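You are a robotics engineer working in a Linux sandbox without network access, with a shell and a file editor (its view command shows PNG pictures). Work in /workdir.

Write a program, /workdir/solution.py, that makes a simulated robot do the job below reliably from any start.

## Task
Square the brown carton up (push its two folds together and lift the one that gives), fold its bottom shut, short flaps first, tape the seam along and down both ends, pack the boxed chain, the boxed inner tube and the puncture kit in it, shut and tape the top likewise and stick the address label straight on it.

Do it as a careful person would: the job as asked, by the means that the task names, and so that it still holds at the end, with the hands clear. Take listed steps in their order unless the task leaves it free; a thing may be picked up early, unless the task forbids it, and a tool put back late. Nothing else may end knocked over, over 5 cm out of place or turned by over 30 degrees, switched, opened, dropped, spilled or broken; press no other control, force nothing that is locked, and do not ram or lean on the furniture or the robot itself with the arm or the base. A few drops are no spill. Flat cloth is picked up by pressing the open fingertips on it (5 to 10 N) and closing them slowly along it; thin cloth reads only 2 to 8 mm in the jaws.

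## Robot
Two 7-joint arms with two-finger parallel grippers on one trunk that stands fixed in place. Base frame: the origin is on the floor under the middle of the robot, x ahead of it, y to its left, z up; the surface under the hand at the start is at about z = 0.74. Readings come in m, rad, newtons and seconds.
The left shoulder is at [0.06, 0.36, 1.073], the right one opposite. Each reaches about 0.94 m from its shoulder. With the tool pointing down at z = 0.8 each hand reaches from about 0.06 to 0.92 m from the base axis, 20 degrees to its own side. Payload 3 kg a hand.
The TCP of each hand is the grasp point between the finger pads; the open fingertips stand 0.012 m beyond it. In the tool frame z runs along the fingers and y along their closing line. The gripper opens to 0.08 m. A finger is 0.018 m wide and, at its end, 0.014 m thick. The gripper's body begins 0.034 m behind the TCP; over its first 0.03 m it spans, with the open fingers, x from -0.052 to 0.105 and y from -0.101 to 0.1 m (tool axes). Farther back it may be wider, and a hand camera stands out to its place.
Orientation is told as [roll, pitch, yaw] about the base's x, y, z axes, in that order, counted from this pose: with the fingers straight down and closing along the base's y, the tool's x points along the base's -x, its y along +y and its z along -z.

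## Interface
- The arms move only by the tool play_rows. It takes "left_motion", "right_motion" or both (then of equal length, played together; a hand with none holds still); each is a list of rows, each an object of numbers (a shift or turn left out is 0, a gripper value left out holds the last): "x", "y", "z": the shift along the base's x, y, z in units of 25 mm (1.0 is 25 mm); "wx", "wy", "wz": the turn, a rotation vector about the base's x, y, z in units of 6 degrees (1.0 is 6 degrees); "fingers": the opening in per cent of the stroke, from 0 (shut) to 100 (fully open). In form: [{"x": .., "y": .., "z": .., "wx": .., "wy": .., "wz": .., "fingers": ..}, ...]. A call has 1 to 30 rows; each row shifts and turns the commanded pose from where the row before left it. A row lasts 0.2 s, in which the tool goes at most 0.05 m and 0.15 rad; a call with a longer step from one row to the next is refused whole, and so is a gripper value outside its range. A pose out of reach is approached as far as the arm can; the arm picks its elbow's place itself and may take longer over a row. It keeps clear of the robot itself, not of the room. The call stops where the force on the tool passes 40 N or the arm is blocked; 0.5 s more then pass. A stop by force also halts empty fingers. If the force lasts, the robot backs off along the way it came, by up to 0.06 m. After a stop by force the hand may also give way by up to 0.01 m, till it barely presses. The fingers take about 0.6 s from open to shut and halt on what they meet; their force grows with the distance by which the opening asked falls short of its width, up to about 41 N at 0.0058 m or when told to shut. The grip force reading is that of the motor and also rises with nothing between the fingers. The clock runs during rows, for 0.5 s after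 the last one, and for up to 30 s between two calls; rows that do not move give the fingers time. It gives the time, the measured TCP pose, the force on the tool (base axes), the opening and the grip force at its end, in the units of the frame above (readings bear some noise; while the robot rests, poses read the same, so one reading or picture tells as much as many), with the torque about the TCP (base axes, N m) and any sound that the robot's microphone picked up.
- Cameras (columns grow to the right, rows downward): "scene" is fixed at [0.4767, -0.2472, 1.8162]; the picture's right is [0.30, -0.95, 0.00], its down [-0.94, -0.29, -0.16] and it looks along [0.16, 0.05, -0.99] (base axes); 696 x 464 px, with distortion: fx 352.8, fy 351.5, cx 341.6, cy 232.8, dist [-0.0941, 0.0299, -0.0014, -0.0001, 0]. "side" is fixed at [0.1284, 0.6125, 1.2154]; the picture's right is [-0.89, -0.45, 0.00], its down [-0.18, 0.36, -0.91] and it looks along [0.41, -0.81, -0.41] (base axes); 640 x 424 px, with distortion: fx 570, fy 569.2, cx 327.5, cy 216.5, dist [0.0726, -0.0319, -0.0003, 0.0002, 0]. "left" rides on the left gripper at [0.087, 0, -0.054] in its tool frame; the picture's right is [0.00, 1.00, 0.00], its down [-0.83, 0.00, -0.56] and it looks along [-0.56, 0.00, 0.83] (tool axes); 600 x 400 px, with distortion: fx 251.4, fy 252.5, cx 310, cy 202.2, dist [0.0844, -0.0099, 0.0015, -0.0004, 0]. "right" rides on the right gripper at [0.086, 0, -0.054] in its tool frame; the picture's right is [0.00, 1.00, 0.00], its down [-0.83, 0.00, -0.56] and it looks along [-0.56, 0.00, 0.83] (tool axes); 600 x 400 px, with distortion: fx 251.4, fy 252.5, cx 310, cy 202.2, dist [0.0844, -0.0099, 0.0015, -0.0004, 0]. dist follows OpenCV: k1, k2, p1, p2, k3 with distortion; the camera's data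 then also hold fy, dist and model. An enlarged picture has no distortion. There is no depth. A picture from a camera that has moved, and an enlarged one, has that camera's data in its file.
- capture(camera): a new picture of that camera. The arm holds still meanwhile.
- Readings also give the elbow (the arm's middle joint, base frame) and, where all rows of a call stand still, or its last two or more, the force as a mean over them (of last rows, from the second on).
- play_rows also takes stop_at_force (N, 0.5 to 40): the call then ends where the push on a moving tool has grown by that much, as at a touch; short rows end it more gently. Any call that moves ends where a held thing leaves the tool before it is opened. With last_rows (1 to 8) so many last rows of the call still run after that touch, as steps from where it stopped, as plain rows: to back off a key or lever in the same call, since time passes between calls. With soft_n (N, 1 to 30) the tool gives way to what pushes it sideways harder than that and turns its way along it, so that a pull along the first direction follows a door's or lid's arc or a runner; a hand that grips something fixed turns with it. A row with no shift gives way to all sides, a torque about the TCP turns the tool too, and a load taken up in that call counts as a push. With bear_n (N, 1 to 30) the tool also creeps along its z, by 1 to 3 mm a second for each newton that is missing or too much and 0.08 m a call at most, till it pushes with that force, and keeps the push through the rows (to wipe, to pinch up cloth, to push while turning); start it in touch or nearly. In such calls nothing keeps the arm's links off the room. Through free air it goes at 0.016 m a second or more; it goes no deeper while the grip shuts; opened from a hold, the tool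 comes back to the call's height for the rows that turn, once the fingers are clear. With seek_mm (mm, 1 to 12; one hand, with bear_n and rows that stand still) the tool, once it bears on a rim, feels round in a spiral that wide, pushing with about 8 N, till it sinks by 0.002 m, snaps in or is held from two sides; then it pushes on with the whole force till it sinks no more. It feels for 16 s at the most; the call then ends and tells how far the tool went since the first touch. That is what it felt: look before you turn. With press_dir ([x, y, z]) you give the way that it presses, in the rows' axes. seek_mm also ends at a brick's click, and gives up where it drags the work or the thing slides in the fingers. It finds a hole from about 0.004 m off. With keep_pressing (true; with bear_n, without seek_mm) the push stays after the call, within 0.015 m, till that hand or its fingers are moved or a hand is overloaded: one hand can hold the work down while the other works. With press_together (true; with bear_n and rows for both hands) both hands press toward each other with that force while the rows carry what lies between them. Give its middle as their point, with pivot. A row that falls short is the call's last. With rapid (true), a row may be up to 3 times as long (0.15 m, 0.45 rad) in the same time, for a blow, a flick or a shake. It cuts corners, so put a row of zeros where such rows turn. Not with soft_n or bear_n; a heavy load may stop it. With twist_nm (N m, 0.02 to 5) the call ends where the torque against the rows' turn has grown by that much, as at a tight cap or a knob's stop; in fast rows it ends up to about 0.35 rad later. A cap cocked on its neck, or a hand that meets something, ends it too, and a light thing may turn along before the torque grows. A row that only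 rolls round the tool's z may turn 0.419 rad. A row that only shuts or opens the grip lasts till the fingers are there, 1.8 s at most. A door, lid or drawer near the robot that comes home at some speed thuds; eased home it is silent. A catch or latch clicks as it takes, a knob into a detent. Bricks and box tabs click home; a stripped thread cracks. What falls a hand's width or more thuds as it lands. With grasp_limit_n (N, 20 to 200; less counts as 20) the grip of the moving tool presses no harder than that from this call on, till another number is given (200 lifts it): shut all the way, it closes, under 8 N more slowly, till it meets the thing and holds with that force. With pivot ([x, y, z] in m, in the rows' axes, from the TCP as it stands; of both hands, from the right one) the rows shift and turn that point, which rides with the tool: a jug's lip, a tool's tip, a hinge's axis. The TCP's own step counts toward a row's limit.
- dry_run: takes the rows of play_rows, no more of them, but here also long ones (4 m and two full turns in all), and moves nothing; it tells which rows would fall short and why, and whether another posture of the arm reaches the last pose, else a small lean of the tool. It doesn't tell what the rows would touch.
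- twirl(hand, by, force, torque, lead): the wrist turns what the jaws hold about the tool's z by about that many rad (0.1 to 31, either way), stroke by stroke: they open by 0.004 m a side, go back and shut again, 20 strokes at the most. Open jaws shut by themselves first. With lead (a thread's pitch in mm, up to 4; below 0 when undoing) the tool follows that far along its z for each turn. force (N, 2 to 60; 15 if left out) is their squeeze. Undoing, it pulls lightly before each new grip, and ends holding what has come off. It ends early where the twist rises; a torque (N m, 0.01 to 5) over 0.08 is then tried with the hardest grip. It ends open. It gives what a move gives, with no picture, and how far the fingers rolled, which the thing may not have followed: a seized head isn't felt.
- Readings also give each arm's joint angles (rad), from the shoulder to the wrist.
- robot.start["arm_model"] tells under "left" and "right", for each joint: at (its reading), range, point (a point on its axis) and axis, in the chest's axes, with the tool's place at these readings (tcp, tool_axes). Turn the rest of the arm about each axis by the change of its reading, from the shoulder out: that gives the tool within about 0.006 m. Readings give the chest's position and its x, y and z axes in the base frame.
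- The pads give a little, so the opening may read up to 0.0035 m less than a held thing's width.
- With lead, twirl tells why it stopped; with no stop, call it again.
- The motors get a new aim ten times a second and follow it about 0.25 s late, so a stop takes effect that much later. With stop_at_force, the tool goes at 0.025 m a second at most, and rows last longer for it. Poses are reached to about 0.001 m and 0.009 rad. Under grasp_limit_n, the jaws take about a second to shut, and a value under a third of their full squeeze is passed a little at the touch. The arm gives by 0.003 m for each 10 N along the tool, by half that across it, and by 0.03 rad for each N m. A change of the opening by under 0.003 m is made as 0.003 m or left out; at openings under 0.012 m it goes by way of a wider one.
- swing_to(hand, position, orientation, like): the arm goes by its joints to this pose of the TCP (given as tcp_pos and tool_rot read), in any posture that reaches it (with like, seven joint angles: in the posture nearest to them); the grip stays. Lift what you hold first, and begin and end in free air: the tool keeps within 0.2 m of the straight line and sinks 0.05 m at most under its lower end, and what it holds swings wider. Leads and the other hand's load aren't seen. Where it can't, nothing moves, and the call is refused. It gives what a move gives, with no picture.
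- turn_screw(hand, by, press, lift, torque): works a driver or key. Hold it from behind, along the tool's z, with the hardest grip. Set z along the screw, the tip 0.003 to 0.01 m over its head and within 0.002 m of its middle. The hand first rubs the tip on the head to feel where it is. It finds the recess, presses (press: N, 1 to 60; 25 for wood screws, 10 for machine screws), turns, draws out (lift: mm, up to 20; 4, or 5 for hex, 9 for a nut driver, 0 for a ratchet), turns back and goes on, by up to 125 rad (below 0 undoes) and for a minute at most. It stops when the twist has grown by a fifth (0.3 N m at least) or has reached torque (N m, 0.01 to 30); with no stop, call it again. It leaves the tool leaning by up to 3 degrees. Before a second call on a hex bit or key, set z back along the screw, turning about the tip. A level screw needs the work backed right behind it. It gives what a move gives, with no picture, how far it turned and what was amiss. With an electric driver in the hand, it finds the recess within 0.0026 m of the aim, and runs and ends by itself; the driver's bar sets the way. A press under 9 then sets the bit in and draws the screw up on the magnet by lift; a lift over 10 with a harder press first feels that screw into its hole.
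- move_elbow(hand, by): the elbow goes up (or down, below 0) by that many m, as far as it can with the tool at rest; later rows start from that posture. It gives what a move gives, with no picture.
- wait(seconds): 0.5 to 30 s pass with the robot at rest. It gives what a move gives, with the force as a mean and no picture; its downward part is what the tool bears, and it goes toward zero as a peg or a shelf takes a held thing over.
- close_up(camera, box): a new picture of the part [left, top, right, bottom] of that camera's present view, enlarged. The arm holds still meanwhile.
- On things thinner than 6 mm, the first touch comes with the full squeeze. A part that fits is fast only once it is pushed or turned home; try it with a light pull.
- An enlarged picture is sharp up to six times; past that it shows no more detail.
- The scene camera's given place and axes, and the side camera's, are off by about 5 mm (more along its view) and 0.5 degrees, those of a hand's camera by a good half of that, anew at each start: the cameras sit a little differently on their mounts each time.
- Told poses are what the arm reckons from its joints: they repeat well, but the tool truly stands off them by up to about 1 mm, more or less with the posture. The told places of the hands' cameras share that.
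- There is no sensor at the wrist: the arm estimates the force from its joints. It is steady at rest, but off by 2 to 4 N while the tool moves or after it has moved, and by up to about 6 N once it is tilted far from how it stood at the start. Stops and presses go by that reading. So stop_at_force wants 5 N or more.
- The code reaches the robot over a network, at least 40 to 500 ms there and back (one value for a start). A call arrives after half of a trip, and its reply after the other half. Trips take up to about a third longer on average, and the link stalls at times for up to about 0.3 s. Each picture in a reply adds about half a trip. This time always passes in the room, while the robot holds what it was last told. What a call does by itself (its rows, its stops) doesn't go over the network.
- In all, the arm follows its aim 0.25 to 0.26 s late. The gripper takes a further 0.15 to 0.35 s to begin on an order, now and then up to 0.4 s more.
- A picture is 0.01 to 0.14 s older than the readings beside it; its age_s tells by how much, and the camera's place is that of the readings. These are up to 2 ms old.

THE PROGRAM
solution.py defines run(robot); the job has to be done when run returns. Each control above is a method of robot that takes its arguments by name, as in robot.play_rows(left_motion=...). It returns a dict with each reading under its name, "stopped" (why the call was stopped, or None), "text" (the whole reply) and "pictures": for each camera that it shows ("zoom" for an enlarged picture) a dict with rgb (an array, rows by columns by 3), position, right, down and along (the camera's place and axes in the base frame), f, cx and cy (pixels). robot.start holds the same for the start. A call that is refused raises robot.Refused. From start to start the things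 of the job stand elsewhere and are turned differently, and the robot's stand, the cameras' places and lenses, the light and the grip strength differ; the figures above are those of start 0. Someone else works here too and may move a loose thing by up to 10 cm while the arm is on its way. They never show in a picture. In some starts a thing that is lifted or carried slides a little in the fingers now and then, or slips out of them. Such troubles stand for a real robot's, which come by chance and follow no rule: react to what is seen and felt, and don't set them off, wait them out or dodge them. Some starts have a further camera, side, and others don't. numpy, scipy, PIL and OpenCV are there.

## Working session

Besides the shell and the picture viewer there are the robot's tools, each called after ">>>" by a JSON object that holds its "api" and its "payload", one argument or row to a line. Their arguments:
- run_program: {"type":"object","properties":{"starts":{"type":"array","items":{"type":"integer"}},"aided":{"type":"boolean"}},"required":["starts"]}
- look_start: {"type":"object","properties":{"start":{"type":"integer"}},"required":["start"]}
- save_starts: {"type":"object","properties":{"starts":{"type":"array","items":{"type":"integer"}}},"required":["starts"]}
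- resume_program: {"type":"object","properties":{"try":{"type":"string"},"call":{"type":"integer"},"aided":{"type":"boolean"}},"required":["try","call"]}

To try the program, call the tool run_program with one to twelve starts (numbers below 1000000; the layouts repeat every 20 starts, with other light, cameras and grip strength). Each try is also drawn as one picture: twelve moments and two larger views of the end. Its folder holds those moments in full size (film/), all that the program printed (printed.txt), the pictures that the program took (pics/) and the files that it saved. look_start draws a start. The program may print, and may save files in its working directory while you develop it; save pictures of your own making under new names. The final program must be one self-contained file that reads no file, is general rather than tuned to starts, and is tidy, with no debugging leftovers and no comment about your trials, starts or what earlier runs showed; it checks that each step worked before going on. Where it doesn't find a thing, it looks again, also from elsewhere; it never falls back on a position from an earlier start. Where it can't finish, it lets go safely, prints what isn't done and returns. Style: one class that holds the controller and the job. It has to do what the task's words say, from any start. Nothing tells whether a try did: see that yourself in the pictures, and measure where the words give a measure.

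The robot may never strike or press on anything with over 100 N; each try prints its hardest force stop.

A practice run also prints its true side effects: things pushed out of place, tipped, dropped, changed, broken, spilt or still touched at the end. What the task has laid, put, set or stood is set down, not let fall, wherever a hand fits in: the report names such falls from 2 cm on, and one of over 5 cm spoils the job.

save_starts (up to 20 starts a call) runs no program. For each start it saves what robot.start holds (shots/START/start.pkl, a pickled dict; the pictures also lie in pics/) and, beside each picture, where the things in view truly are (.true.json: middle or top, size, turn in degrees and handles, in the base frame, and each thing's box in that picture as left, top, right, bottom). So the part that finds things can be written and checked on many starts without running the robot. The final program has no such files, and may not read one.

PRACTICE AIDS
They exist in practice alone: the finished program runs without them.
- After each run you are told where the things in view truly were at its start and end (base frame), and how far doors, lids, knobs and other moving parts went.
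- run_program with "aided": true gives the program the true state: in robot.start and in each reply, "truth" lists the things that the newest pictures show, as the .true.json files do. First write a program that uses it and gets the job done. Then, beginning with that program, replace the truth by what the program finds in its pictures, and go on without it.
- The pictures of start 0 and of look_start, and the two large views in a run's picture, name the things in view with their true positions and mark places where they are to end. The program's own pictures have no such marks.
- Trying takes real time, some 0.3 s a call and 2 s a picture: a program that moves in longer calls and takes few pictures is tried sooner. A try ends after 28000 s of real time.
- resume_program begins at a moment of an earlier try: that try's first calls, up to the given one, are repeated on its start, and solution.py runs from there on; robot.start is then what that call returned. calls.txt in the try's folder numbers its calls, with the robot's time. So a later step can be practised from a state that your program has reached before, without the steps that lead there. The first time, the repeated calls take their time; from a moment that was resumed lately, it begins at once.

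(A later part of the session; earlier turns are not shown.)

```bash
cd /workdir && cat src/d_plan.py src/z_dev.py build.py
```

```text
    # -------------------------------------------------------- choosing where to work

    def kinematics(self, hand, joints):
        """TCP positions, tool axes and Jacobians for many postures."""
        model = self.arms[hand]
        turn, shift = np.tile(self.chest[1], (len(joints), 1, 1)), np.tile(self.chest[0], (len(joints), 1))
        axes, points = [], []
        for axis, point, angle in zip(model["axis"], model["point"], (joints - model["at"]).T):
            axes.append(turn @ axis)
            points.append(turn @ point + shift)
            turn = turn @ rot(unit(vec(*axis)), np.degrees(angle))
            shift = points[-1] - turn @ point
        tcp, axes = turn @ model["tcp"] + shift, np.stack(axes, 1)
        jacobian = np.concatenate([np.cross(axes, tcp[:, None] - np.stack(points, 1)), axes], 2)
        return tcp, turn @ np.transpose(model["tool_axes"]), jacobian.transpose(0, 2, 1)

    def joint_margin(self, path, posture, places):
        """For each place, how far the joints keep from their limits along a path; below 0 if out of reach."""
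        margin = np.ones(len(places))
        for hand in SIDE:
            low, high = np.transpose(self.arms[hand]["range"])
            low[3] = 0.55                              # a straighter elbow adds no reach
            joints = np.tile(posture, (len(places), 1))
            for number, (position, axes, _) in enumerate(key[hand] for key in path if hand in key):
                position, axes = spread(places, position[None])[:, 0], rot(Z, places[:, 2]) @ axes
                for left_to_go in range(9 if number else 22, -1, -1):
                    tcp, tool, jacobian = self.kinematics(hand, joints)
                    error = np.c_[position - tcp, Rotation.from_matrix(axes @ tool.transpose(0, 2, 1)).as_rotvec()]
                    ease = (np.exp((low - joints) / 0.3) - np.exp((joints - high) / 0.3)) * 0.15 * (left_to_go > 3)
                    wanted = error[..., None] - jacobian @ ease[..., None]
                    step = ease + (jacobian.transpose(0, 2, 1) @ np.linalg.solve(
                        jacobian @ jacobian.transpose(0, 2, 1) + 1e-4 * np.eye(6), wanted))[..., 0]
                    joints = np.clip(joints + step / np.maximum(1, abs(step).max(1, keepdims=True) / 0.4), low, high)
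                miss = np.linalg.norm(error * vec(1, 1, 1, 0.2, 0.2, 0.2), axis=1)
                spare = np.minimum(joints - low, high - joints).min(1)
                margin = np.minimum(margin, np.where(miss > 0.002, -10 * miss, spare))
        return margin

    def obstacles(self, without=()):
        return self.clutter + [placed(place, box) for name, place in self.things.items() if name not in without
                               for box in SOLIDS[name]]

    def rate(self, job, places):
        """How well each place suits a piece of work: 1 is ample and 0 is the limit."""
        if isinstance(job, dict):
            return np.max([self.rate(way, places) for way in job.values()], axis=0)

        def room(points, boxes):
            return lambda some: np.concatenate([distance(spread(part, points), boxes).min(1) / 0.02
                                                for part in np.array_split(some, 1 + len(some) // 50)])

        feet, obstacles = job.carton[job.carton[:, 2] < 0.005], self.obstacles()
        tests = [lambda some: (spread(some, feet)[..., 0].min(1) - self.edge + job.overhang) / 0.02,
                 room(job.low[::9], obstacles), room(job.carton[::15], job.visitors),
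                 room(job.low, obstacles), room(job.carton, job.visitors)]
        tests += [lambda some, part=part: self.joint_margin(*part, some) / 0.2 for part in job.parts]
        rating = np.ones(len(places))
        for test in tests:
            hopeful = rating >= min(0, rating.max() - 0.3)
            rating[hopeful] = np.minimum(rating[hopeful], test(places[hopeful]))
        return rating

    def best_place(self, jobs):
        """A place that suits the next piece of work, and as many of the following ones as can be."""
        places = lattice((0.56, -0.12, -4), (0.11, 0.21, 20), (0.01, 0.014, 5))
        rating = self.rate(jobs[0], places)
        places, rating = (a[rating >= min(0.4, rating.max())] for a in (places, rating))
        for job in jobs[1:]:
            further = np.minimum(rating, self.rate(job, places))
            if further.max() < 0.4:
                break
            places, rating = places[further >= 0.4], further[further >= 0.4]
        crowd = np.linalg.norm((places[:, None] - places) * vec(1, 1, 0.002), axis=-1) < 0.025
        return places[np.argmax(rating + 0.01 * (crowd @ rating) - 0.008 * abs(places[:, 2] + 4))]

    @staticmethod
    def standing_ways(aside=0.0, *parts):
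        """The hands may turn the lying carton over different parts of their swing."""
        return {swing: work(flat_boxes() if parts else carton_boxes("lying"), *parts,
                            ([{hand: (p + Y * aside, *rest) for hand, (p, *rest) in key.items()}
                              for path in standing_up(swing) for key in path][::2], BESIDE), overhang=0.06)
                for swing in (29, 21)}

    def squaring_ways(self):
        _, bend, ease = squaring()
        return self.standing_ways(-0.025, ([at_folds(0.193, -0.193)] + bend[::3] + ease[::3] + ease[-2:], BESIDE))

    def taping_job(self, stance):
        paths = taping(stance)
        gun = paths.far_end[:2] + paths.second_half[::6] + paths.descent[-1:] + paths.away[:1]
        return work(carton_boxes(stance, (90, 90, 45, 45, 0)), (gun, WITH_GUN),
                    ([{"left": holding(0, 0.06, HINGE[stance], flank(1, 40))}], BESIDE),
                    errand=[key_at(self.things[GUN], {"right": (GUN_GRIP, down(0), None)})])

    @staticmethod
    def turning_job():
        return work(carton_boxes("inverted"), *(([key for path in flip for key in path][::2], BESIDE) for flip in turning_over()))

    @staticmethod
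    def splaying_job():
        return work(carton_boxes("upright"), (splaying()[0][::3], BESIDE))

    def packing_ways(self, name):
        """For each hand that can pick a thing up: how it does so, and what that asks of the carton's place."""
        ways, place = {}, self.things[name]
        for hand, side in SIDE.items():
            margins = {yaw: self.joint_margin([raised(grasping(name, hand, yaw), z) for z in (0.2, 0)],
                                              ABOVE[:6] + (-math.radians(abs(yaw)),), place[None])[0]
                       for yaw in (0, -180 * side)}
            yaw = max(margins, key=lambda y: margins[y] + 0.2 * (y == 0))
            if margins[yaw] > 0.05:
                fetch = [key_at(place, raised(grasping(name, hand, yaw), z)) for z in (0, 0.04, 0.08, 0.12)]
                ways[hand, yaw] = work(carton_boxes("upright", (0, 0, -79, -79, 0)),
                                       ([raised(lowering(name, hand), z) for z in (0.2, 0)], BESIDE), errand=fetch)
        if not ways:
            raise Failure(f"the {name} is out of reach")
        return ways

    @staticmethod
    def shutting_job():
        return work(carton_boxes("upright"), ([short_fold("upright", 0, 0.1, 0.012), short_fold("upright", 135, 0.036)], BESIDE),
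                    (scooping("left")[:6] + scooping("right")[:6], BESIDE))

    def labelling_job(self):
        return work(carton_boxes("upright", (90, 90, 90, 90, 0)), (laying(HINGE["upright"])[::3], WITH_LABEL),
                    errand=[key_at(self.things[LABEL_NAME], key) for key in peeling()])



# ---- development wrapper
import pickle, time, base64, traceback, builtins
def log(*a):
    with open('log.txt', 'a') as f: builtins.print(*a, file=f)
def fmt(p): return '(%.3f,%.3f,%.1f)' % tuple(p)
TN = {GUN: 'red tape gun', LABEL_NAME: 'address label', TRAY_NAME: 'order tray', FLAT: 'brown carton'}
class Dev(CartonPacker):
    stepno = 0; cuts = 0
    def call(self, control, **a):
        r = CartonPacker.call(self, control, **a); self.n += 1
        if control == 'capture' and self.lastc != 'capture': self.fresh = {}
        self.lastc = control
        for t in r.get('truth') or []:
            self.fresh[t['name']] = t
            if 'now' not in t and 'centre' in t and 'shirt' not in t['name'] and 'shorts' not in t['name'] and not (t['name'] == 'address label' and self.stepno == 15):
                old = self.truth.get(t['name'])
                if old and np.linalg.norm(vec(*old['centre']) - t['centre']) > .012 and t['name'] not in ['brown carton'] + [TN.get(l[0], l[0]) for l in self.load.values()]:
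                    log(f"   ~moved {t['name']} {old['centre']} y{old.get('yaw')} -> {t['centre']} y{t.get('yaw')} t{t.get('tilt')} call {self.n}")
            self.truth[t['name']] = t
        if r.get('stopped'): 'as much as was asked' in r['stopped'] and sys._getframe(2).f_code.co_name in ('put_down', 'square_up') or log(f"   stop call {self.n} {sys._getframe(2).f_code.co_name}: {r['stopped'][:130]}")
        for line in r.get('text', '').splitlines():
            if 'short by' in line or ('heard' in line and line.replace('heard:', '').replace('rip', '').strip(' ,')): log(f'   text call {self.n} {sys._getframe(2).f_code.co_name}:', line[:20], line[20:].replace('out of reach, approached as far as the arm can', '')[-150:])
        if control == 'swing_to': log(f"   swing {self.n} {a['hand']} -> {np.round(r[a['hand'] + '_joint angles'], 1)}")
        self.holds = {h: v for h, v in getattr(self, 'holds', {}).items() if h in self.load}
        for h, (name, _) in self.load.items():
            t = [t for t in r.get('truth') or [] if t['name'] == TN.get(name, name)]
            if t:
                p, ax = self.pose(h); rel = np.r_[(vec(*t[0]['centre']) - p) @ ax * 1000, self.gap(h) * 1000]
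                if h in self.holds and np.linalg.norm(rel - self.holds[h]) > 4: log(f'   SLIDE {self.n} {name} {np.round(self.holds[h], 1)} -> {np.round(rel, 1)} yaw {t[0]["yaw"]} tilt {t[0]["tilt"]}'); self.holds[h] = rel
                self.holds.setdefault(h, rel)
        hs = [h for h in SIDE if h + '_motion' in a or a.get('hand') == h]
        with open('trace.txt', 'a') as f:
            builtins.print(self.n, f"t{r.get('time', 0):.0f}", control, sys._getframe(2).f_code.co_name, sys._getframe(3).f_code.co_name, *[f"{h[0]} p{np.round(r[h + '_tcp_pos'], 3)} F{r[h + '_force']} g{r[h + '_finger_gap']} q{np.round(r[h + '_joint angles'], 2)}" for h in hs],
                           ' '.join(sorted(f"{t['name'][13]}{t['name'].split()[3][0].upper()}{t['now']:.0f}" for t in r.get('truth') or [] if 'now' in t)), [(t['name'][-4:], t['centre'], t['yaw'], t['tilt']) for t in r.get('truth') or [] if t['name'] in ['brown carton'] + [TN.get(l[0], l[0]) for l in self.load.values()]], file=f)
        return r
    def true_carton(self):
        T = self.fresh
        if 'brown carton' not in T: return None
        c = T['brown carton']; f = vec(*c['centre']); spin = 90 * (self.stance in ('lying',))
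        hd = self.place[2] if self.stance == 'on end' else wrap(c['yaw'] + spin, self.place[2], 180)
        if 'brown carton back wall' in T: m = (f + T['brown carton back wall']['centre']) / 2
        elif self.stance == 'lying': return None
        else:
            n = rot(Z, hd) @ Y; m = f + n * .077 * np.sign((origin(self.place) - f) @ n)
        if self.stance == 'on end':
            if 'brown carton back wall' in T:
                d = f - T['brown carton back wall']['centre']; hd = wrap(np.degrees(np.arctan2(d[1], d[0])) + 90, hd, 180)
            m = m + rot(Z, hd) @ X * .037
        place = vec(*m[:2], hd); ang = np.full(5, np.nan)
        if self.stance in HINGE:
            for t in T.values():
                if 'flap' in t['name'] and 'pivot' in t and t['pivot'][2] > TABLE + HINGE[self.stance] - .03:
                    p = seen_from(place, (vec(*t['pivot']), EYE))[0]
                    ang[int(p[0] > 0) if abs(p[0]) > .07 else 2 + int(p[1] > 0)] = t['now']
        for t in T.values():
            if t['name'].endswith('left wall') or t['name'].endswith('right wall'): ang[4] = t['now'] - 90
        return place, ang
    def match_carton(self, views, stance, guess, angles, free, reach):
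        t0 = time.time(); p, a, q = CartonPacker.match_carton(self, views, stance, guess, angles, free, reach); tr = self.true_carton()
        pickle.dump(([SimpleNamespace(**{k: ({} if k == 'edges' else x) for k, x in vars(v).items()}) for v in views], stance, guess, angles, free, tr, self.things, self.clutter), open(f'view_{self.n:03d}.pkl', 'wb'))
        s = f"   see[{self.n}] {stance} r{reach} {fmt(p)} {np.round(a).astype(int)} q{q:.2f} dguess {np.round((p - guess) * (1000, 1000, 1)).astype(int)}"
        if tr:
            e = p - tr[0]; s += f" | err {np.round(e * (1000, 1000, 1), 1)} true {np.round(tr[1])}"
            bad = np.linalg.norm(e[:2]) > .005 or abs(e[2]) > 2.5 or q <= CARTON_FIT or np.nanmax(np.r_[0, abs(a - tr[1])[[i for i in free if i < 4]]]) > 7
            if bad: s += ' BAD'
            if bad and OVERRIDE: p, q = tr[0], .5; a = np.where(np.isnan(tr[1]) | (np.arange(5) == 4), angles, tr[1])
        log(s, f'{time.time() - t0:.0f}s'); return p, a, q
    def recognise(self, name, views, hint, thing=None):
        p = CartonPacker.recognise(self, name, views, hint, thing); t = (self.fresh if len(views) < 5 else self.truth).get(TN.get(name, name))
        s = f"   rec[{self.n}] {name} {None if p is None else fmt(p)} q{self.quality:.2f}"
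        if t and p is not None:
            tp = shifted(vec(*t['centre'][:2], t['yaw'] + 90 * (name in (FLAT, LABEL_NAME, TRAY_NAME))), 0, -.075 * (name == FLAT)); s += f" err {np.round(np.r_[(p - tp)[:2] * 1000, wrap(p[2] - tp[2], 0, 180)], 1)}"
        if len(views) < 5: pickle.dump(([SimpleNamespace(**{k: ({} if k == 'edges' else x) for k, x in vars(v).items()}) for v in views], name, hint, t, self.things, self.clutter), open(f'rec_{self.n:03d}.pkl', 'wb'))
        if len(views) < 5 or p is None: log(s)
        return p
    def roller_lag(self):
        l = CartonPacker.roller_lag(self); log('   lag', np.round(l * 1000, 1), self.now['right_force']); return l
    def tape_is_whole(self, views):
        ok = CartonPacker.tape_is_whole(self, views); log('   tape', ok, f'seam {self.contrast[:21].min():.2f}', np.round(self.contrast[21:], 2)); return ok
    def best_place(self, jobs):
        t0 = time.time(); p = CartonPacker.best_place(self, jobs)
        log(f"   plan {fmt(self.place)} -> {fmt(p)}", np.round([self.rate(j, p[None])[0] for j in jobs], 2), f'{time.time() - t0:.0f}s'); return p
    def make_room(self, *jobs):
        w = CartonPacker.make_room(self, *jobs); log(f"   room {self.rate(jobs[0], self.place[None])[0]:.2f} {w or ''}"); return w
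    def save(self, number):
        pickle.dump({k: v for k, v in vars(self).items() if k not in ('robot', 'now')} | {'first': number, 'now': {k: v for k, v in self.now.items() if k not in ('pictures', 'truth', 'text', 'arm_model')}}, open(f'state_{number:02d}.pkl', 'wb'))
    def let_go(self):
        log('   FAIL', repr(sys.exc_info()[1])[:200], [f.name + ':' + str(f.lineno) for f in traceback.extract_tb(sys.exc_info()[2])][1:])
        if STOP_ON_FAIL:
            try: self.call('capture', camera='side')
            except Exception: self.call('capture', camera='scene')
            raise SystemExit
        CartonPacker.let_go(self)
    def steps(self):
        def wrapped(i, what, step):
            def f(attempt):
                self.stepno = i
                if not attempt: self.save(i)
                log(f"[{i}] {what} call {self.n} t{self.now['time']:.0f} real {time.time() - self.t0:.0f}" + ' retry' * attempt); return step(attempt)
            return f
        return [(w, wrapped(i, w, s)) for i, (w, s) in enumerate(CartonPacker.steps(self))][self.first:LAST + 1]
import sys
def run(robot):
    if STATE:
        d = Dev.__new__(Dev); vars(d).update(pickle.loads(base64.b64decode(STATE))); d.robot = robot; d.now.update(robot.start)
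    else:
        d = Dev(robot); d.n = 0; d.first = 0; d.fresh = {}; d.lastc = ''; d.truth = {t['name']: t for t in robot.start.get('truth') or []}
    d.t0 = time.time()
    try: experiment(d) if 'experiment' in globals() else d.run()
    except SystemExit: pass
    except Exception: log(traceback.format_exc())
    log(f"END call {d.n} t{d.now['time']:.0f} real {time.time() - d.t0:.0f}")
"""build.py final | dev [run step] [last=N] [ov=0] [stop=0]"""
import sys,base64,pickle,glob
src=''.join(open(f'/workdir/src/{n}.py').read() for n in('a_head','a_paths','b_arm','c_see','d_plan','e_job'))
a=[x for x in sys.argv[2:] if '=' not in x]; kw=dict(x.split('=') for x in sys.argv[2:] if '=' in x)
if sys.argv[1]=='dev':
    st=b''
    if a:
        d=glob.glob(f'/workdir/runs/{a[0]}*')[0]; st=open(f'{d}/state_{int(a[1]):02d}.pkl','rb').read(); print('resume',d.split('/')[-1],'call',pickle.loads(st)['n'])
    src+=f"STATE={base64.b64encode(st)!r}\nLAST={kw.get('last',99)}\nOVERRIDE={kw.get('ov',1)}\nSTOP_ON_FAIL={kw.get('stop',1)}\n"+open('/workdir/src/z_dev.py').read()
    if 'exp' in kw: src+=open(kw['exp']).read()
compile(src,'s','exec'); open('/workdir/solution.py','w').write(src); print(len(src.splitlines()),'lines')
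```

```bash
cd /workdir && cat vv.py; ls runs/051_start0 runs/051_start5 runs/051_start7 runs/051_start10 | head -90; grep -h "see\[" runs/051_start*/log.txt | cut -c1-200
```

```text
"""vv.py out scale view.pkl ... : crop round the carton"""
import pickle,sys,numpy as np,cv2
from types import SimpleNamespace
exec(open('/workdir/src/a_head.py').read())
tiles=[]
for f in sys.argv[3:]:
    d=pickle.load(open(f,'rb')); c=origin(d[2])+Z*.09
    for v in d[0]:
        p=(c-v.eye)@(v.axes@v.lens.T); u,w=(p[:2]/p[2]).astype(int)
        im=cv2.getRectSubPix(v.rgb,(int(sys.argv[2].split(",")[1]) if "," in sys.argv[2] else 250,200),(float(u),float(w))); s=float(sys.argv[2].split(",")[0])
        im=cv2.resize(im,None,fx=s,fy=s,interpolation=cv2.INTER_CUBIC); cv2.putText(im,f[-22:],(3,14),0,.45,(255,255,0),1); tiles.append(im)
n=4 if len(tiles)>4 else 2
while len(tiles)%n: tiles.append(tiles[0]*0)
cv2.imwrite(sys.argv[1],np.vstack([np.hstack(tiles[i:i+n]) for i in range(0,len(tiles),n)])[...,::-1])
runs/051_start0:
calls.txt
film
film.png
log.txt
pics
printed.txt
rec_019.pkl
rec_031.pkl
rec_092.pkl
solution.py
state_00.pkl
state_01.pkl
state_02.pkl
state_03.pkl
state_04.pkl
state_05.pkl
trace.txt
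view_044.pkl
view_055.pkl
view_064.pkl
view_076.pkl
view_086.pkl
view_126.pkl

runs/051_start10:
calls.txt
film
film.png
log.txt
pics
printed.txt
rec_019.pkl
rec_032.pkl
rec_040.pkl
rec_107.pkl
solution.py
state_00.pkl
state_01.pkl
state_02.pkl
state_03.pkl
state_04.pkl
state_05.pkl
trace.txt
view_053.pkl
view_070.pkl
view_079.pkl
view_091.pkl
view_101.pkl
view_139.pkl

runs/051_start5:
calls.txt
film
film.png
log.txt
pics
printed.txt
rec_019.pkl
rec_031.pkl
rec_094.pkl
solution.py
state_00.pkl
state_01.pkl
state_02.pkl
state_03.pkl
state_04.pkl
state_05.pkl
trace.txt
view_044.pkl
view_057.pkl
view_066.pkl
view_078.pkl
view_088.pkl
view_126.pkl

runs/051_start7:
calls.txt
film
film.png
log.txt
pics
printed.txt
rec_019.pkl
rec_031.pkl
rec_039.pkl
rec_047.pkl
rec_108.pkl
solution.py
state_00.pkl
   see[44] lying r0.018 (0.497,-0.268,-10.0) [ 0  0  0  0 -9] q0.30 dguess [ 6 12  0] | err [ 0.8  8.5 -0. ] true [nan nan nan nan -2.] BAD 2s
   see[55] inverted r0.018 (0.494,-0.280,-99.2) [ 0  0  0  0 -2] q0.29 dguess [-2 -3  1] | err [-1.5  0.8 -0.2] true [ 0. -0.  0.  0. -2.] 3s
   see[64] inverted r0.018 (0.496,-0.279,-98.1) [88 90  0  0 -2] q0.29 dguess [1 1 1] | err [-0.6  0.6  0.9] true [90. 91.  0.  0. -1.] 4s
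   see[76] inverted r0.018 (0.581,-0.121,6.0) [88 90  0  0 -2] q0.29 dguess [ 1 -1  0] | err [1.4 0.7 0. ] true [91. 90. -0.  0. -3.] 2s
   see[86] inverted r0.018 (0.580,-0.124,6.3) [92 92 36 36 -2] q0.29 dguess [-1 -3  0] | err [-1.   0.7  0.3] true [91. 90. 52. 52. -2.] BAD 4s
   see[126] inverted r0.018 (0.582,-0.124,7.3) [90 90 90 90 -2] q0.26 dguess [1 1 1] | err [-0.2  0.7  0.3] true [91. 90. 90. 90. -3.] 2s
   see[53] lying r0.018 (0.569,-0.143,-3.7) [ 0  0  0  0 -9] q0.28 dguess [ 7 15 -1] | err [ 1.  10.   0.3] true [nan nan nan nan -2.] BAD 3s
   see[70] inverted r0.018 (0.567,-0.157,-92.0) [ 0  0  0  0 -2] q0.29 dguess [-1 -4  2] | err [-0.2  1.2  1. ] true [ 0.  0.  0.  0. -1.] 3s
   see[79] inverted r0.018 (0.567,-0.155,-92.0) [88 91  0  0 -2] q0.29 dguess [0 2 0] | err [-0.7  1.7  2. ] true [90. 91.  0.  0.  0.] 4s
   see[91] inverted r0.018 (0.611,-0.049,-5.1) [88 91  0  0 -2] q0.29 dguess [ 1  1 -1] | err [ 0.8  1.2 -1.1] true [91. 90. -0.  0. -3.] 2s
   see[101] inverted r0.018 (0.612,-0.046,-6.2) [92 92 52 53 -2] q0.32 dguess [ 1  3 -1] | err [ 0.5  0.9 -1.2] true [91. 90. 52. 51. -3.] 4s
   see[139] inverted r0.018 (0.628,-0.046,-4.7) [90 90 90 90 -2] q0.19 dguess [16  0  2] | err [ 7.   0.9 -0.7] true [91. 90. 49. 53.  2.] BAD 2s
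   see[44] lying r0.018 (0.421,-0.248,-18.4) [ 0  0  0  0 -6] q0.34 dguess [1 0 0] | err [-1.5 -0.7 -0.4] true [nan nan nan nan -6.] 4s
   see[57] inverted r0.018 (0.418,-0.252,-106.8) [ 0  0  0  0 -2] q0.28 dguess [-3 -4  2] | err [-2.2 -0.   2.2] true [ 0. -0.  0.  0.  0.] 3s
   see[66] inverted r0.018 (0.418,-0.252,-106.0) [90 90  0  0 -2] q0.29 dguess [1 0 1] | err [-2.1 -0.   2. ] true [91. 92.  0.  0.  0.] 4s
   see[78] inverted r0.018 (0.552,-0.051,10.5) [90 90  0  0 -2] q0.28 dguess [ 2 -1 -1] | err [-0.5  0.7 -0.5] true [92. 90. -0.  0. -3.] 1s
   see[88] inverted r0.018 (0.556,-0.053,10.8) [92 92 53 52 -2] q0.31 dguess [ 3 -2  0] | err [ 2.7 -0.3 -0.2] true [92. 90. 52. 52. -2.] 3s
   see[126] inverted r0.018 (0.554,-0.053,10.5) [90 90 90 90 -2] q0.26 dguess [-2  0  0] | err [ 0.2 -0.3 -0.5] true [92. 90. 90. 90. -3.] 2s
   see[60] lying r0.018 (0.571,-0.290,0.3) [ 0  0  0  0 -9] q0.29 dguess [0 9 0] | err [-0.3  3.3  0.3] true [nan nan nan nan -5.] 3s
   see[71] inverted r0.018 (0.572,-0.296,-90.8) [ 0  0  0  0 -1] q0.29 dguess [ 1 -6 -1] | err [-0.  -0.5 -0.8] true [0. 0. 0. 0. 0.] 3s
   see[80] inverted r0.018 (0.571,-0.295,-90.9) [90 90  0  0 -1] q0.28 dguess [-1  1  0] | err [-0.7 -1.7 -0.9] true [91. 92.  0.  0. -1.] 5s
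   see[92] inverted r0.018 (0.644,-0.177,0.5) [90 90  0  0 -1] q0.29 dguess [ 4 -1  0] | err [-0.6 -1.3 -0.5] true [92. 91. -0.  0. -3.] 2s
   see[102] inverted r0.018 (0.645,-0.180,-0.8) [92 92 53 53 -1] q0.31 dguess [ 1 -3 -1] | err [-0.  -1.  -0.8] true [92. 91. 53. 53. -3.] 5s
   see[142] inverted r0.018 (0.647,-0.180,-0.1) [90 90 90 90 -1] q0.28 dguess [2 1 1] | err [ 0.8 -1.3 -0.1] true [92. 90. 90. 90. -3.] 2s
```

```bash
cd /workdir && python3 vv.py v/a.png 1.8,230 runs/051_start0/view_126.pkl runs/051_start5/view_126.pkl runs/051_start7/view_142.pkl runs/051_start10/view_139.pkl; sed -n '102,140p' runs/051_start10/trace.txt | cut -c1-290
```

```text
102 t270 play_rows travel tape l p[ 0.555 -0.038  1.019] F[-0.4, -2.3, 0.5] g0.0801 q[ 0.51  0.17  0.19  2.12 -0.68  0.5   1.13] r p[ 0.38  -0.499  1.08 ] F[0.0, 1.1, -1.4] g0.0801 q[ 0.33 -0.8  -0.64  2.62 -0.47  1.25 -1.04] bB52 bT0 bW93 fB51 fT1 lB90 lW87 rB91 rT-0 rW87 [('rton', [0.622
103 t272 play_rows travel tape l p[ 0.555 -0.039  1.003] F[-0.3, -2.0, 0.5] g0.0801 q[ 0.52  0.2   0.18  2.13 -0.72  0.47  1.17] r p[ 0.38  -0.499  1.08 ] F[-0.7, 1.1, -1.0] g0.0801 q[ 0.33 -0.8  -0.64  2.62 -0.47  1.25 -1.04] bB52 bT0 bW93 fB51 fT1 lB90 lW87 rB91 rT-0 rW87 [('rton', [0.62
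104 t275 play_rows tape f l p[ 0.555 -0.04   0.924] F[-1.5, -2.9, 10.5] g0.0605 q[ 0.58  0.35  0.09  2.11 -0.95  0.35  1.4 ] bB88 bT1 bW93 fB89 fT1 lB90 lW87 rB91 rT-0 rW87 [('rton', [0.622, 0.029, 0.861], 175.0, 90)]
105 t281 play_rows travel take_gun r p[ 0.595 -0.502  1.017] F[0.0, 1.0, -0.9] g0.0501 q[ 0.2   0.08 -0.46  2.12  0.04  0.94  1.49] bB89 bT1 bW93 fB90 fT1 lB90 lW87 rB91 rT-0 rW87 [('rton', [0.622, 0.029, 0.861], 175.0, 90)]
106 t282 play_rows travel take_gun r p[ 0.594 -0.502  0.907] F[-0.4, 0.6, 0.6] g0.0501 q[ 0.21  0.28 -0.47  2.2   0.19  0.69  1.38] bB89 bT1 bW93 fB90 fT1 lB90 rB91 rT-0 rW87 [('rton', [0.622, 0.029, 0.861], 175.0, 90)]
107 t0 capture locate take_gun bB89 bT1 bW93 fB90 fT1 lB90 rB91 rT-0 rW87 [('rton', [0.622, 0.029, 0.861], 175.0, 90)]
108 t285 play_rows take take_gun r p[ 0.595 -0.503  0.802] F[0.4, 0.7, 0.5] g0.0501 q[ 0.12  0.52 -0.35  2.18  0.37  0.49  1.25] bB89 bT1 bW93 fB90 fT1 lB90 rB91 rT-0 rW87 [('rton', [0.622, 0.029, 0.861], 175.0, 90)]
109 t287 play_rows gently take r p[ 0.594 -0.503  0.766] F[0.1, 0.4, -0.1] g0.0501 q[ 0.08  0.6  -0.3   2.16  0.42  0.43  1.22] bB89 bT1 bW93 fB90 fT1 lB90 rB91 rT-0 rW87 [('rton', [0.622, 0.029, 0.861], 175.0, 90)]
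110 t289 play_rows take take_gun r p[ 0.594 -0.503  0.767] F[0.4, 1.1, 0.0] g0.0221 q[ 0.08  0.6  -0.3   2.16  0.42  0.43  1.22] bB89 bT1 bW93 fB90 fT1 lB90 rB91 rT-0 rW87 [('rton', [0.622, 0.029, 0.861], 175.0, 90)]
111 t290 play_rows step take r p[ 0.594 -0.502  0.806] F[-1.0, 0.4, -5.6] g0.0221 q[ 0.13  0.51 -0.36  2.19  0.36  0.51  1.27] bB89 bT1 bW93 fB90 fT1 lB90 rB91 rT-0 rW87 [('rton', [0.622, 0.029, 0.861], 175.0, 90), (' gun', [0.603, -0.544, 0.806], -102.0, 3)]
112 t295 play_rows travel tape r p[ 0.789 -0.064  1.133] F[-2.7, -2.7, -5.1] g0.0221 q[0.14 0.65 0.02 1.38 1.67 1.32 1.09] bB89 bT1 bW93 fB90 fT1 lB90 rB91 rT-0 rW87 [('rton', [0.622, 0.029, 0.861], 175.0, 90), (' gun', [0.808, -0.058, 1.096], 84.0, 107)]
113 t296 play_rows travel tape r p[ 0.79  -0.064  1.131] F[-3.2, -2.9, -4.8] g0.0221 q[0.14 0.65 0.02 1.39 1.68 1.32 1.08] bB89 bT1 bW93 fB90 fT1 lB90 rB91 rT-0 rW87 [('rton', [0.622, 0.029, 0.861], 175.0, 90), (' gun', [0.808, -0.058, 1.094], 84.0, 107)]
114 t298 play_rows tape f r p[ 0.784 -0.064  1.035] F[-2.0, -2.2, -5.5] g0.0221 q[0.15 0.76 0.01 1.44 1.72 1.35 0.93] bB89 bT1 bW93 fB90 fT1 lB90 rB91 rT-0 rW87 [('rton', [0.622, 0.029, 0.861], 175.0, 90), (' gun', [0.802, -0.058, 0.999], 84.0, 107)]
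115 t299 play_rows tape f r p[ 0.766 -0.062  1.035] F[0.4, -3.2, -5.0] g0.0221 q[0.14 0.7  0.02 1.53 1.74 1.34 0.87] bB89 bT1 bW93 fB90 fT1 lB90 rB91 rT-0 rW87 [('rton', [0.621, 0.029, 0.861], 175.0, 90), (' gun', [0.785, -0.056, 0.999], 79.0, 107)]
116 t304 play_rows tape f r p[ 0.746 -0.06   1.1  ] F[-2.8, -1.7, -4.4] g0.0221 q[0.14 0.56 0.04 1.61 1.72 1.33 0.96] bB89 bT1 bW93 fB90 fT1 lB90 rB91 rT-0 rW87 [('rton', [0.621, 0.029, 0.861], 175.0, 90), (' gun', [0.765, -0.053, 1.063], 85.0, 107)]
117 t308 play_rows tape f r p[ 0.643 -0.049  1.097] F[-2.9, -1.8, -5.1] g0.0221 q[0.18 0.29 0.04 2.01 1.79 1.32 0.82] bB89 bT1 bW93 fB90 fT1 lB90 rB91 rT-0 rW87 [('rton', [0.621, 0.029, 0.861], 175.0, 90), (' gun', [0.661, -0.042, 1.061], 85.0, 107)]
118 t309 play_rows tape f l p[ 0.555 -0.04   0.954] F[-1.6, -2.2, -1.1] g0.0622 q[ 0.55  0.29  0.13  2.13 -0.85  0.4   1.3 ] bB56 bT0 bW93 fB87 lB90 lW87 rB91 rT-0 rW87 [('rton', [0.621, 0.031, 0.861], 175.0, 90), (' gun', [0.662, -0.042, 1.062], 85.0, 108)]
119 t314 play_rows tape f l p[0.619 0.016 0.944] F[0.1, 2.2, -0.4] g0.0801 q[ 0.25  0.43  0.2   1.92  0.88  0.78 -1.89] bB53 bW93 fB90 fT2 lB90 lT0 lW87 rB91 rW87 [('rton', [0.622, 0.035, 0.861], 173.0, 90), (' gun', [0.662, -0.044, 1.061], 86.0, 106)]
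120 t316 play_rows tape f l p[0.62  0.016 0.923] F[-0.7, 0.6, 6.7] g0.0801 q[ 0.25  0.47  0.22  1.92  0.9   0.75 -1.93] bB53 bW93 fB90 fT1 lB90 lT0 lW87 rB91 rW87 [('rton', [0.622, 0.034, 0.861], 173.0, 90), (' gun', [0.661, -0.046, 1.061], 86.0, 103)]
121 t322 play_rows tape f r p[ 0.378 -0.02   1.044] F[-1.3, -2.0, 1.3] g0.0224 q[ 0.31 -0.22  0.19  2.79  2.11  1.3  -0.48] bB50 bW92 fB90 fT0 lB90 lT0 lW88 rB91 rW88 [('rton', [0.622, 0.032, 0.861], 173.0, 90), (' gun', [0.421, -0.024, 1.038], 0.0, 93)]
122 t323 play_rows tape f r p[ 0.368 -0.019  1.038] F[-2.3, -1.8, -0.1] g0.0224 q[ 0.32 -0.22  0.2   2.81  2.13  1.3  -0.54] bB50 bW92 fB90 fT0 lB90 lT0 lW88 rB91 rW88 [('rton', [0.622, 0.032, 0.861], 173.0, 90), (' gun', [0.411, -0.022, 1.034], 0.0, 93)]
123 t328 play_rows tape f r p[ 0.355 -0.018  0.977] F[-5.0, -1.0, -5.7] g0.0221 q[ 0.31 -0.03  0.2   2.82  2.16  1.37 -0.7 ] bB50 bW89 fB87 fT0 lB90 lW91 rB91 rT-0 rW91 [('rton', [0.622, 0.032, 0.861], 173.0, 90), (' gun', [0.398, -0.021, 0.97], 0.0, 93)]
124 t331 play_rows tape f r p[ 0.408 -0.023  1.021] F[-3.1, -1.9, -5.6] g0.0221 q[ 0.28 -0.08  0.16  2.71  2.07  1.33 -0.18] bB52 bW88 fB86 fT0 lB90 lW92 rB91 rT-0 rW92 [('rton', [0.624, 0.033, 0.861], 176.0, 90), (' gun', [0.445, -0.026, 0.999], 2.0, 94)]
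125 t332 play_rows tape f r p[ 0.423 -0.025  1.028] F[-3.3, -2.5, -6.2] g0.0221 q[ 0.27 -0.07  0.15  2.67  2.04  1.32 -0.04] bB51 bW88 fB86 fT0 lB90 lW92 rB91 rT-0 rW92 [('rton', [0.624, 0.033, 0.861], 176.0, 90), (' gun', [0.457, -0.028, 1.003], 4.0, 94)]
126 t334 play_rows tape f r p[ 0.443 -0.028  1.034] F[-5.6, -1.6, -2.4] g0.0221 q[ 0.26 -0.04  0.13  2.62  2.    1.32  0.11] bB50 bW88 fB90 fT0 lB90 lW92 rB91 rT-0 rW92 [('rton', [0.624, 0.033, 0.861], 176.0, 90), (' gun', [0.474, -0.029, 1.005], 7.0, 95)]
127 t336 play_rows tape f r p[ 0.395 -0.022  1.126] F[-1.7, -2.6, -5.5] g0.0221 q[ 0.32 -0.4   0.17  2.73  2.04  1.2   0.3 ] bB49 bW88 fB86 fT0 lB90 lW92 rB91 rT-0 rW92 [('rton', [0.624, 0.033, 0.861], 176.0, 90), (' gun', [0.427, -0.024, 1.098], 5.0, 94)]
128 t339 play_rows tape f l p[0.634 0.155 1.054] F[-0.1, -3.2, -0.3] g0.0801 q[ 0.07  0.2   0.11  1.94  0.78  1.1  -1.9 ] bB49 bW88 fB53 fT0 lB90 lW92 rB91 rW92 [('rton', [0.624, 0.03, 0.861], 176.0, 90), (' gun', [0.428, -0.024, 1.098], 6.0, 95)]
129 t343 play_rows travel put_down r p[ 0.594 -0.441  1.032] F[-0.1, 0.5, -3.9] g0.0221 q[-0.22  0.02  0.06  2.15  0.    0.96  1.62] bB49 bW88 fB53 fT0 lB90 lW92 rB91 rW92 [('rton', [0.624, 0.03, 0.861], 176.0, 90), (' gun', [0.603, -0.482, 1.021], -102.0, 18)]
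130 t345 play_rows travel put_down r p[ 0.594 -0.44   0.798] F[-0.4, -0.3, -0.4] g0.0221 q[-0.18  0.47  0.03  2.24 -0.05  0.44  1.67] bB49 fB53 fT0 lB90 lW92 rB91 rW92 [('rton', [0.624, 0.03, 0.861], 176.0, 90), (' gun', [0.602, -0.483, 0.792], -102.0, 9)]
131 t347 play_rows put_down tape r p[ 0.594 -0.441  0.779] F[0.2, 1.0, -1.4] g0.0221 q[-0.18  0.51  0.03  2.23 -0.04  0.4   1.66] bB49 fB53 fT0 lB90 lW92 rB91 rW92 [('rton', [0.624, 0.03, 0.861], 176.0, 90), (' gun', [0.602, -0.484, 0.777], -102.0, 3)]
132 t348 play_rows put_down tape r p[ 0.594 -0.441  0.768] F[0.4, 0.9, -0.3] g0.0221 q[-0.18  0.54  0.03  2.22 -0.04  0.38  1.66] bB49 fB53 fT0 lB90 lW92 rB91 rW92 [('rton', [0.624, 0.03, 0.861], 176.0, 90), (' gun', [0.602, -0.484, 0.769], -102.0, 0)]
133 t350 play_rows put_down tape r p[ 0.594 -0.441  0.768] F[0.6, 0.3, -0.9] g0.042 q[-0.18  0.54  0.03  2.22 -0.04  0.38  1.65] bB49 fB53 fT0 lB90 lW92 rB91 rW92 [('rton', [0.624, 0.03, 0.861], 176.0, 90), (' gun', [0.602, -0.484, 0.769], -102.0, 0)]
134 t351 play_rows step put_down r p[ 0.593 -0.441  0.828] F[-0.9, 0.1, -1.1] g0.042 q[-0.18  0.39  0.03  2.26 -0.02  0.49  1.64] bB49 fB53 fT0 lB90 lW92 rB91 rW92 [('rton', [0.624, 0.03, 0.861], 176.0, 90)]
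135 t358 play_rows travel watch l p[0.534 0.082 1.097] F[-0.1, -0.9, -1.0] g0.0801 q[ 0.22 -0.14  0.26  2.24  0.37  0.8  -0.73] r p[ 0.692 -0.228  1.03 ] F[0.1, 0.0, 0.0] g0.0801 q[-0.18  0.43  0.42  1.61 -0.02  1.25 -1.02] bB49 bT1 bW88 fB53 lB90 lT0 lW92 rB91 rW92 [('rton', [0.624, 0.03,
136 t361 play_rows travel watch l p[0.494 0.053 1.114] F[-0.4, -1.2, -1.5] g0.0801 q[ 0.2  -0.23  0.39  2.28  0.16  0.8  -0.2 ] r p[ 0.73  -0.144  1.112] F[-1.5, -0.3, -1.0] g0.0801 q[-0.09  0.74  0.6   0.97 -0.14  1.66 -2.04] bB49 bT1 bW88 fB53 lB90 lT0 lW92 rB91 rT-0 rW92 [('rton', [0.62
137 t362 play_rows travel watch l p[0.494 0.053 1.114] F[-0.5, -1.3, -1.6] g0.0801 q[ 0.2  -0.23  0.39  2.28  0.16  0.8  -0.2 ] r p[ 0.73  -0.144  1.112] F[-0.4, -0.1, -1.1] g0.0801 q[-0.09  0.74  0.6   0.97 -0.14  1.66 -2.04] bB49 bT1 bW88 fB53 lB90 lT0 lW92 rB91 rT-0 rW92 [('rton', [0.62
138 t0 capture watch find_carton bB49 bT1 bW88 fB53 lB90 lT0 lW92 rB91 rT-0 rW92 [('rton', [0.624, 0.03, 0.861], 176.0, 90)]
139 t0 capture watch find_carton bB49 bT1 bW88 fB53 lB90 lT0 lW92 rB91 rT-0 rW92 [('rton', [0.624, 0.03, 0.861], 176.0, 90)]
140 t0 capture perform run bB49 bT1 bW88 fB53 lB90 lT0 lW92 rB91 rT-0 rW92 [('rton', [0.624, 0.03, 0.861], 176.0, 90)]
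```

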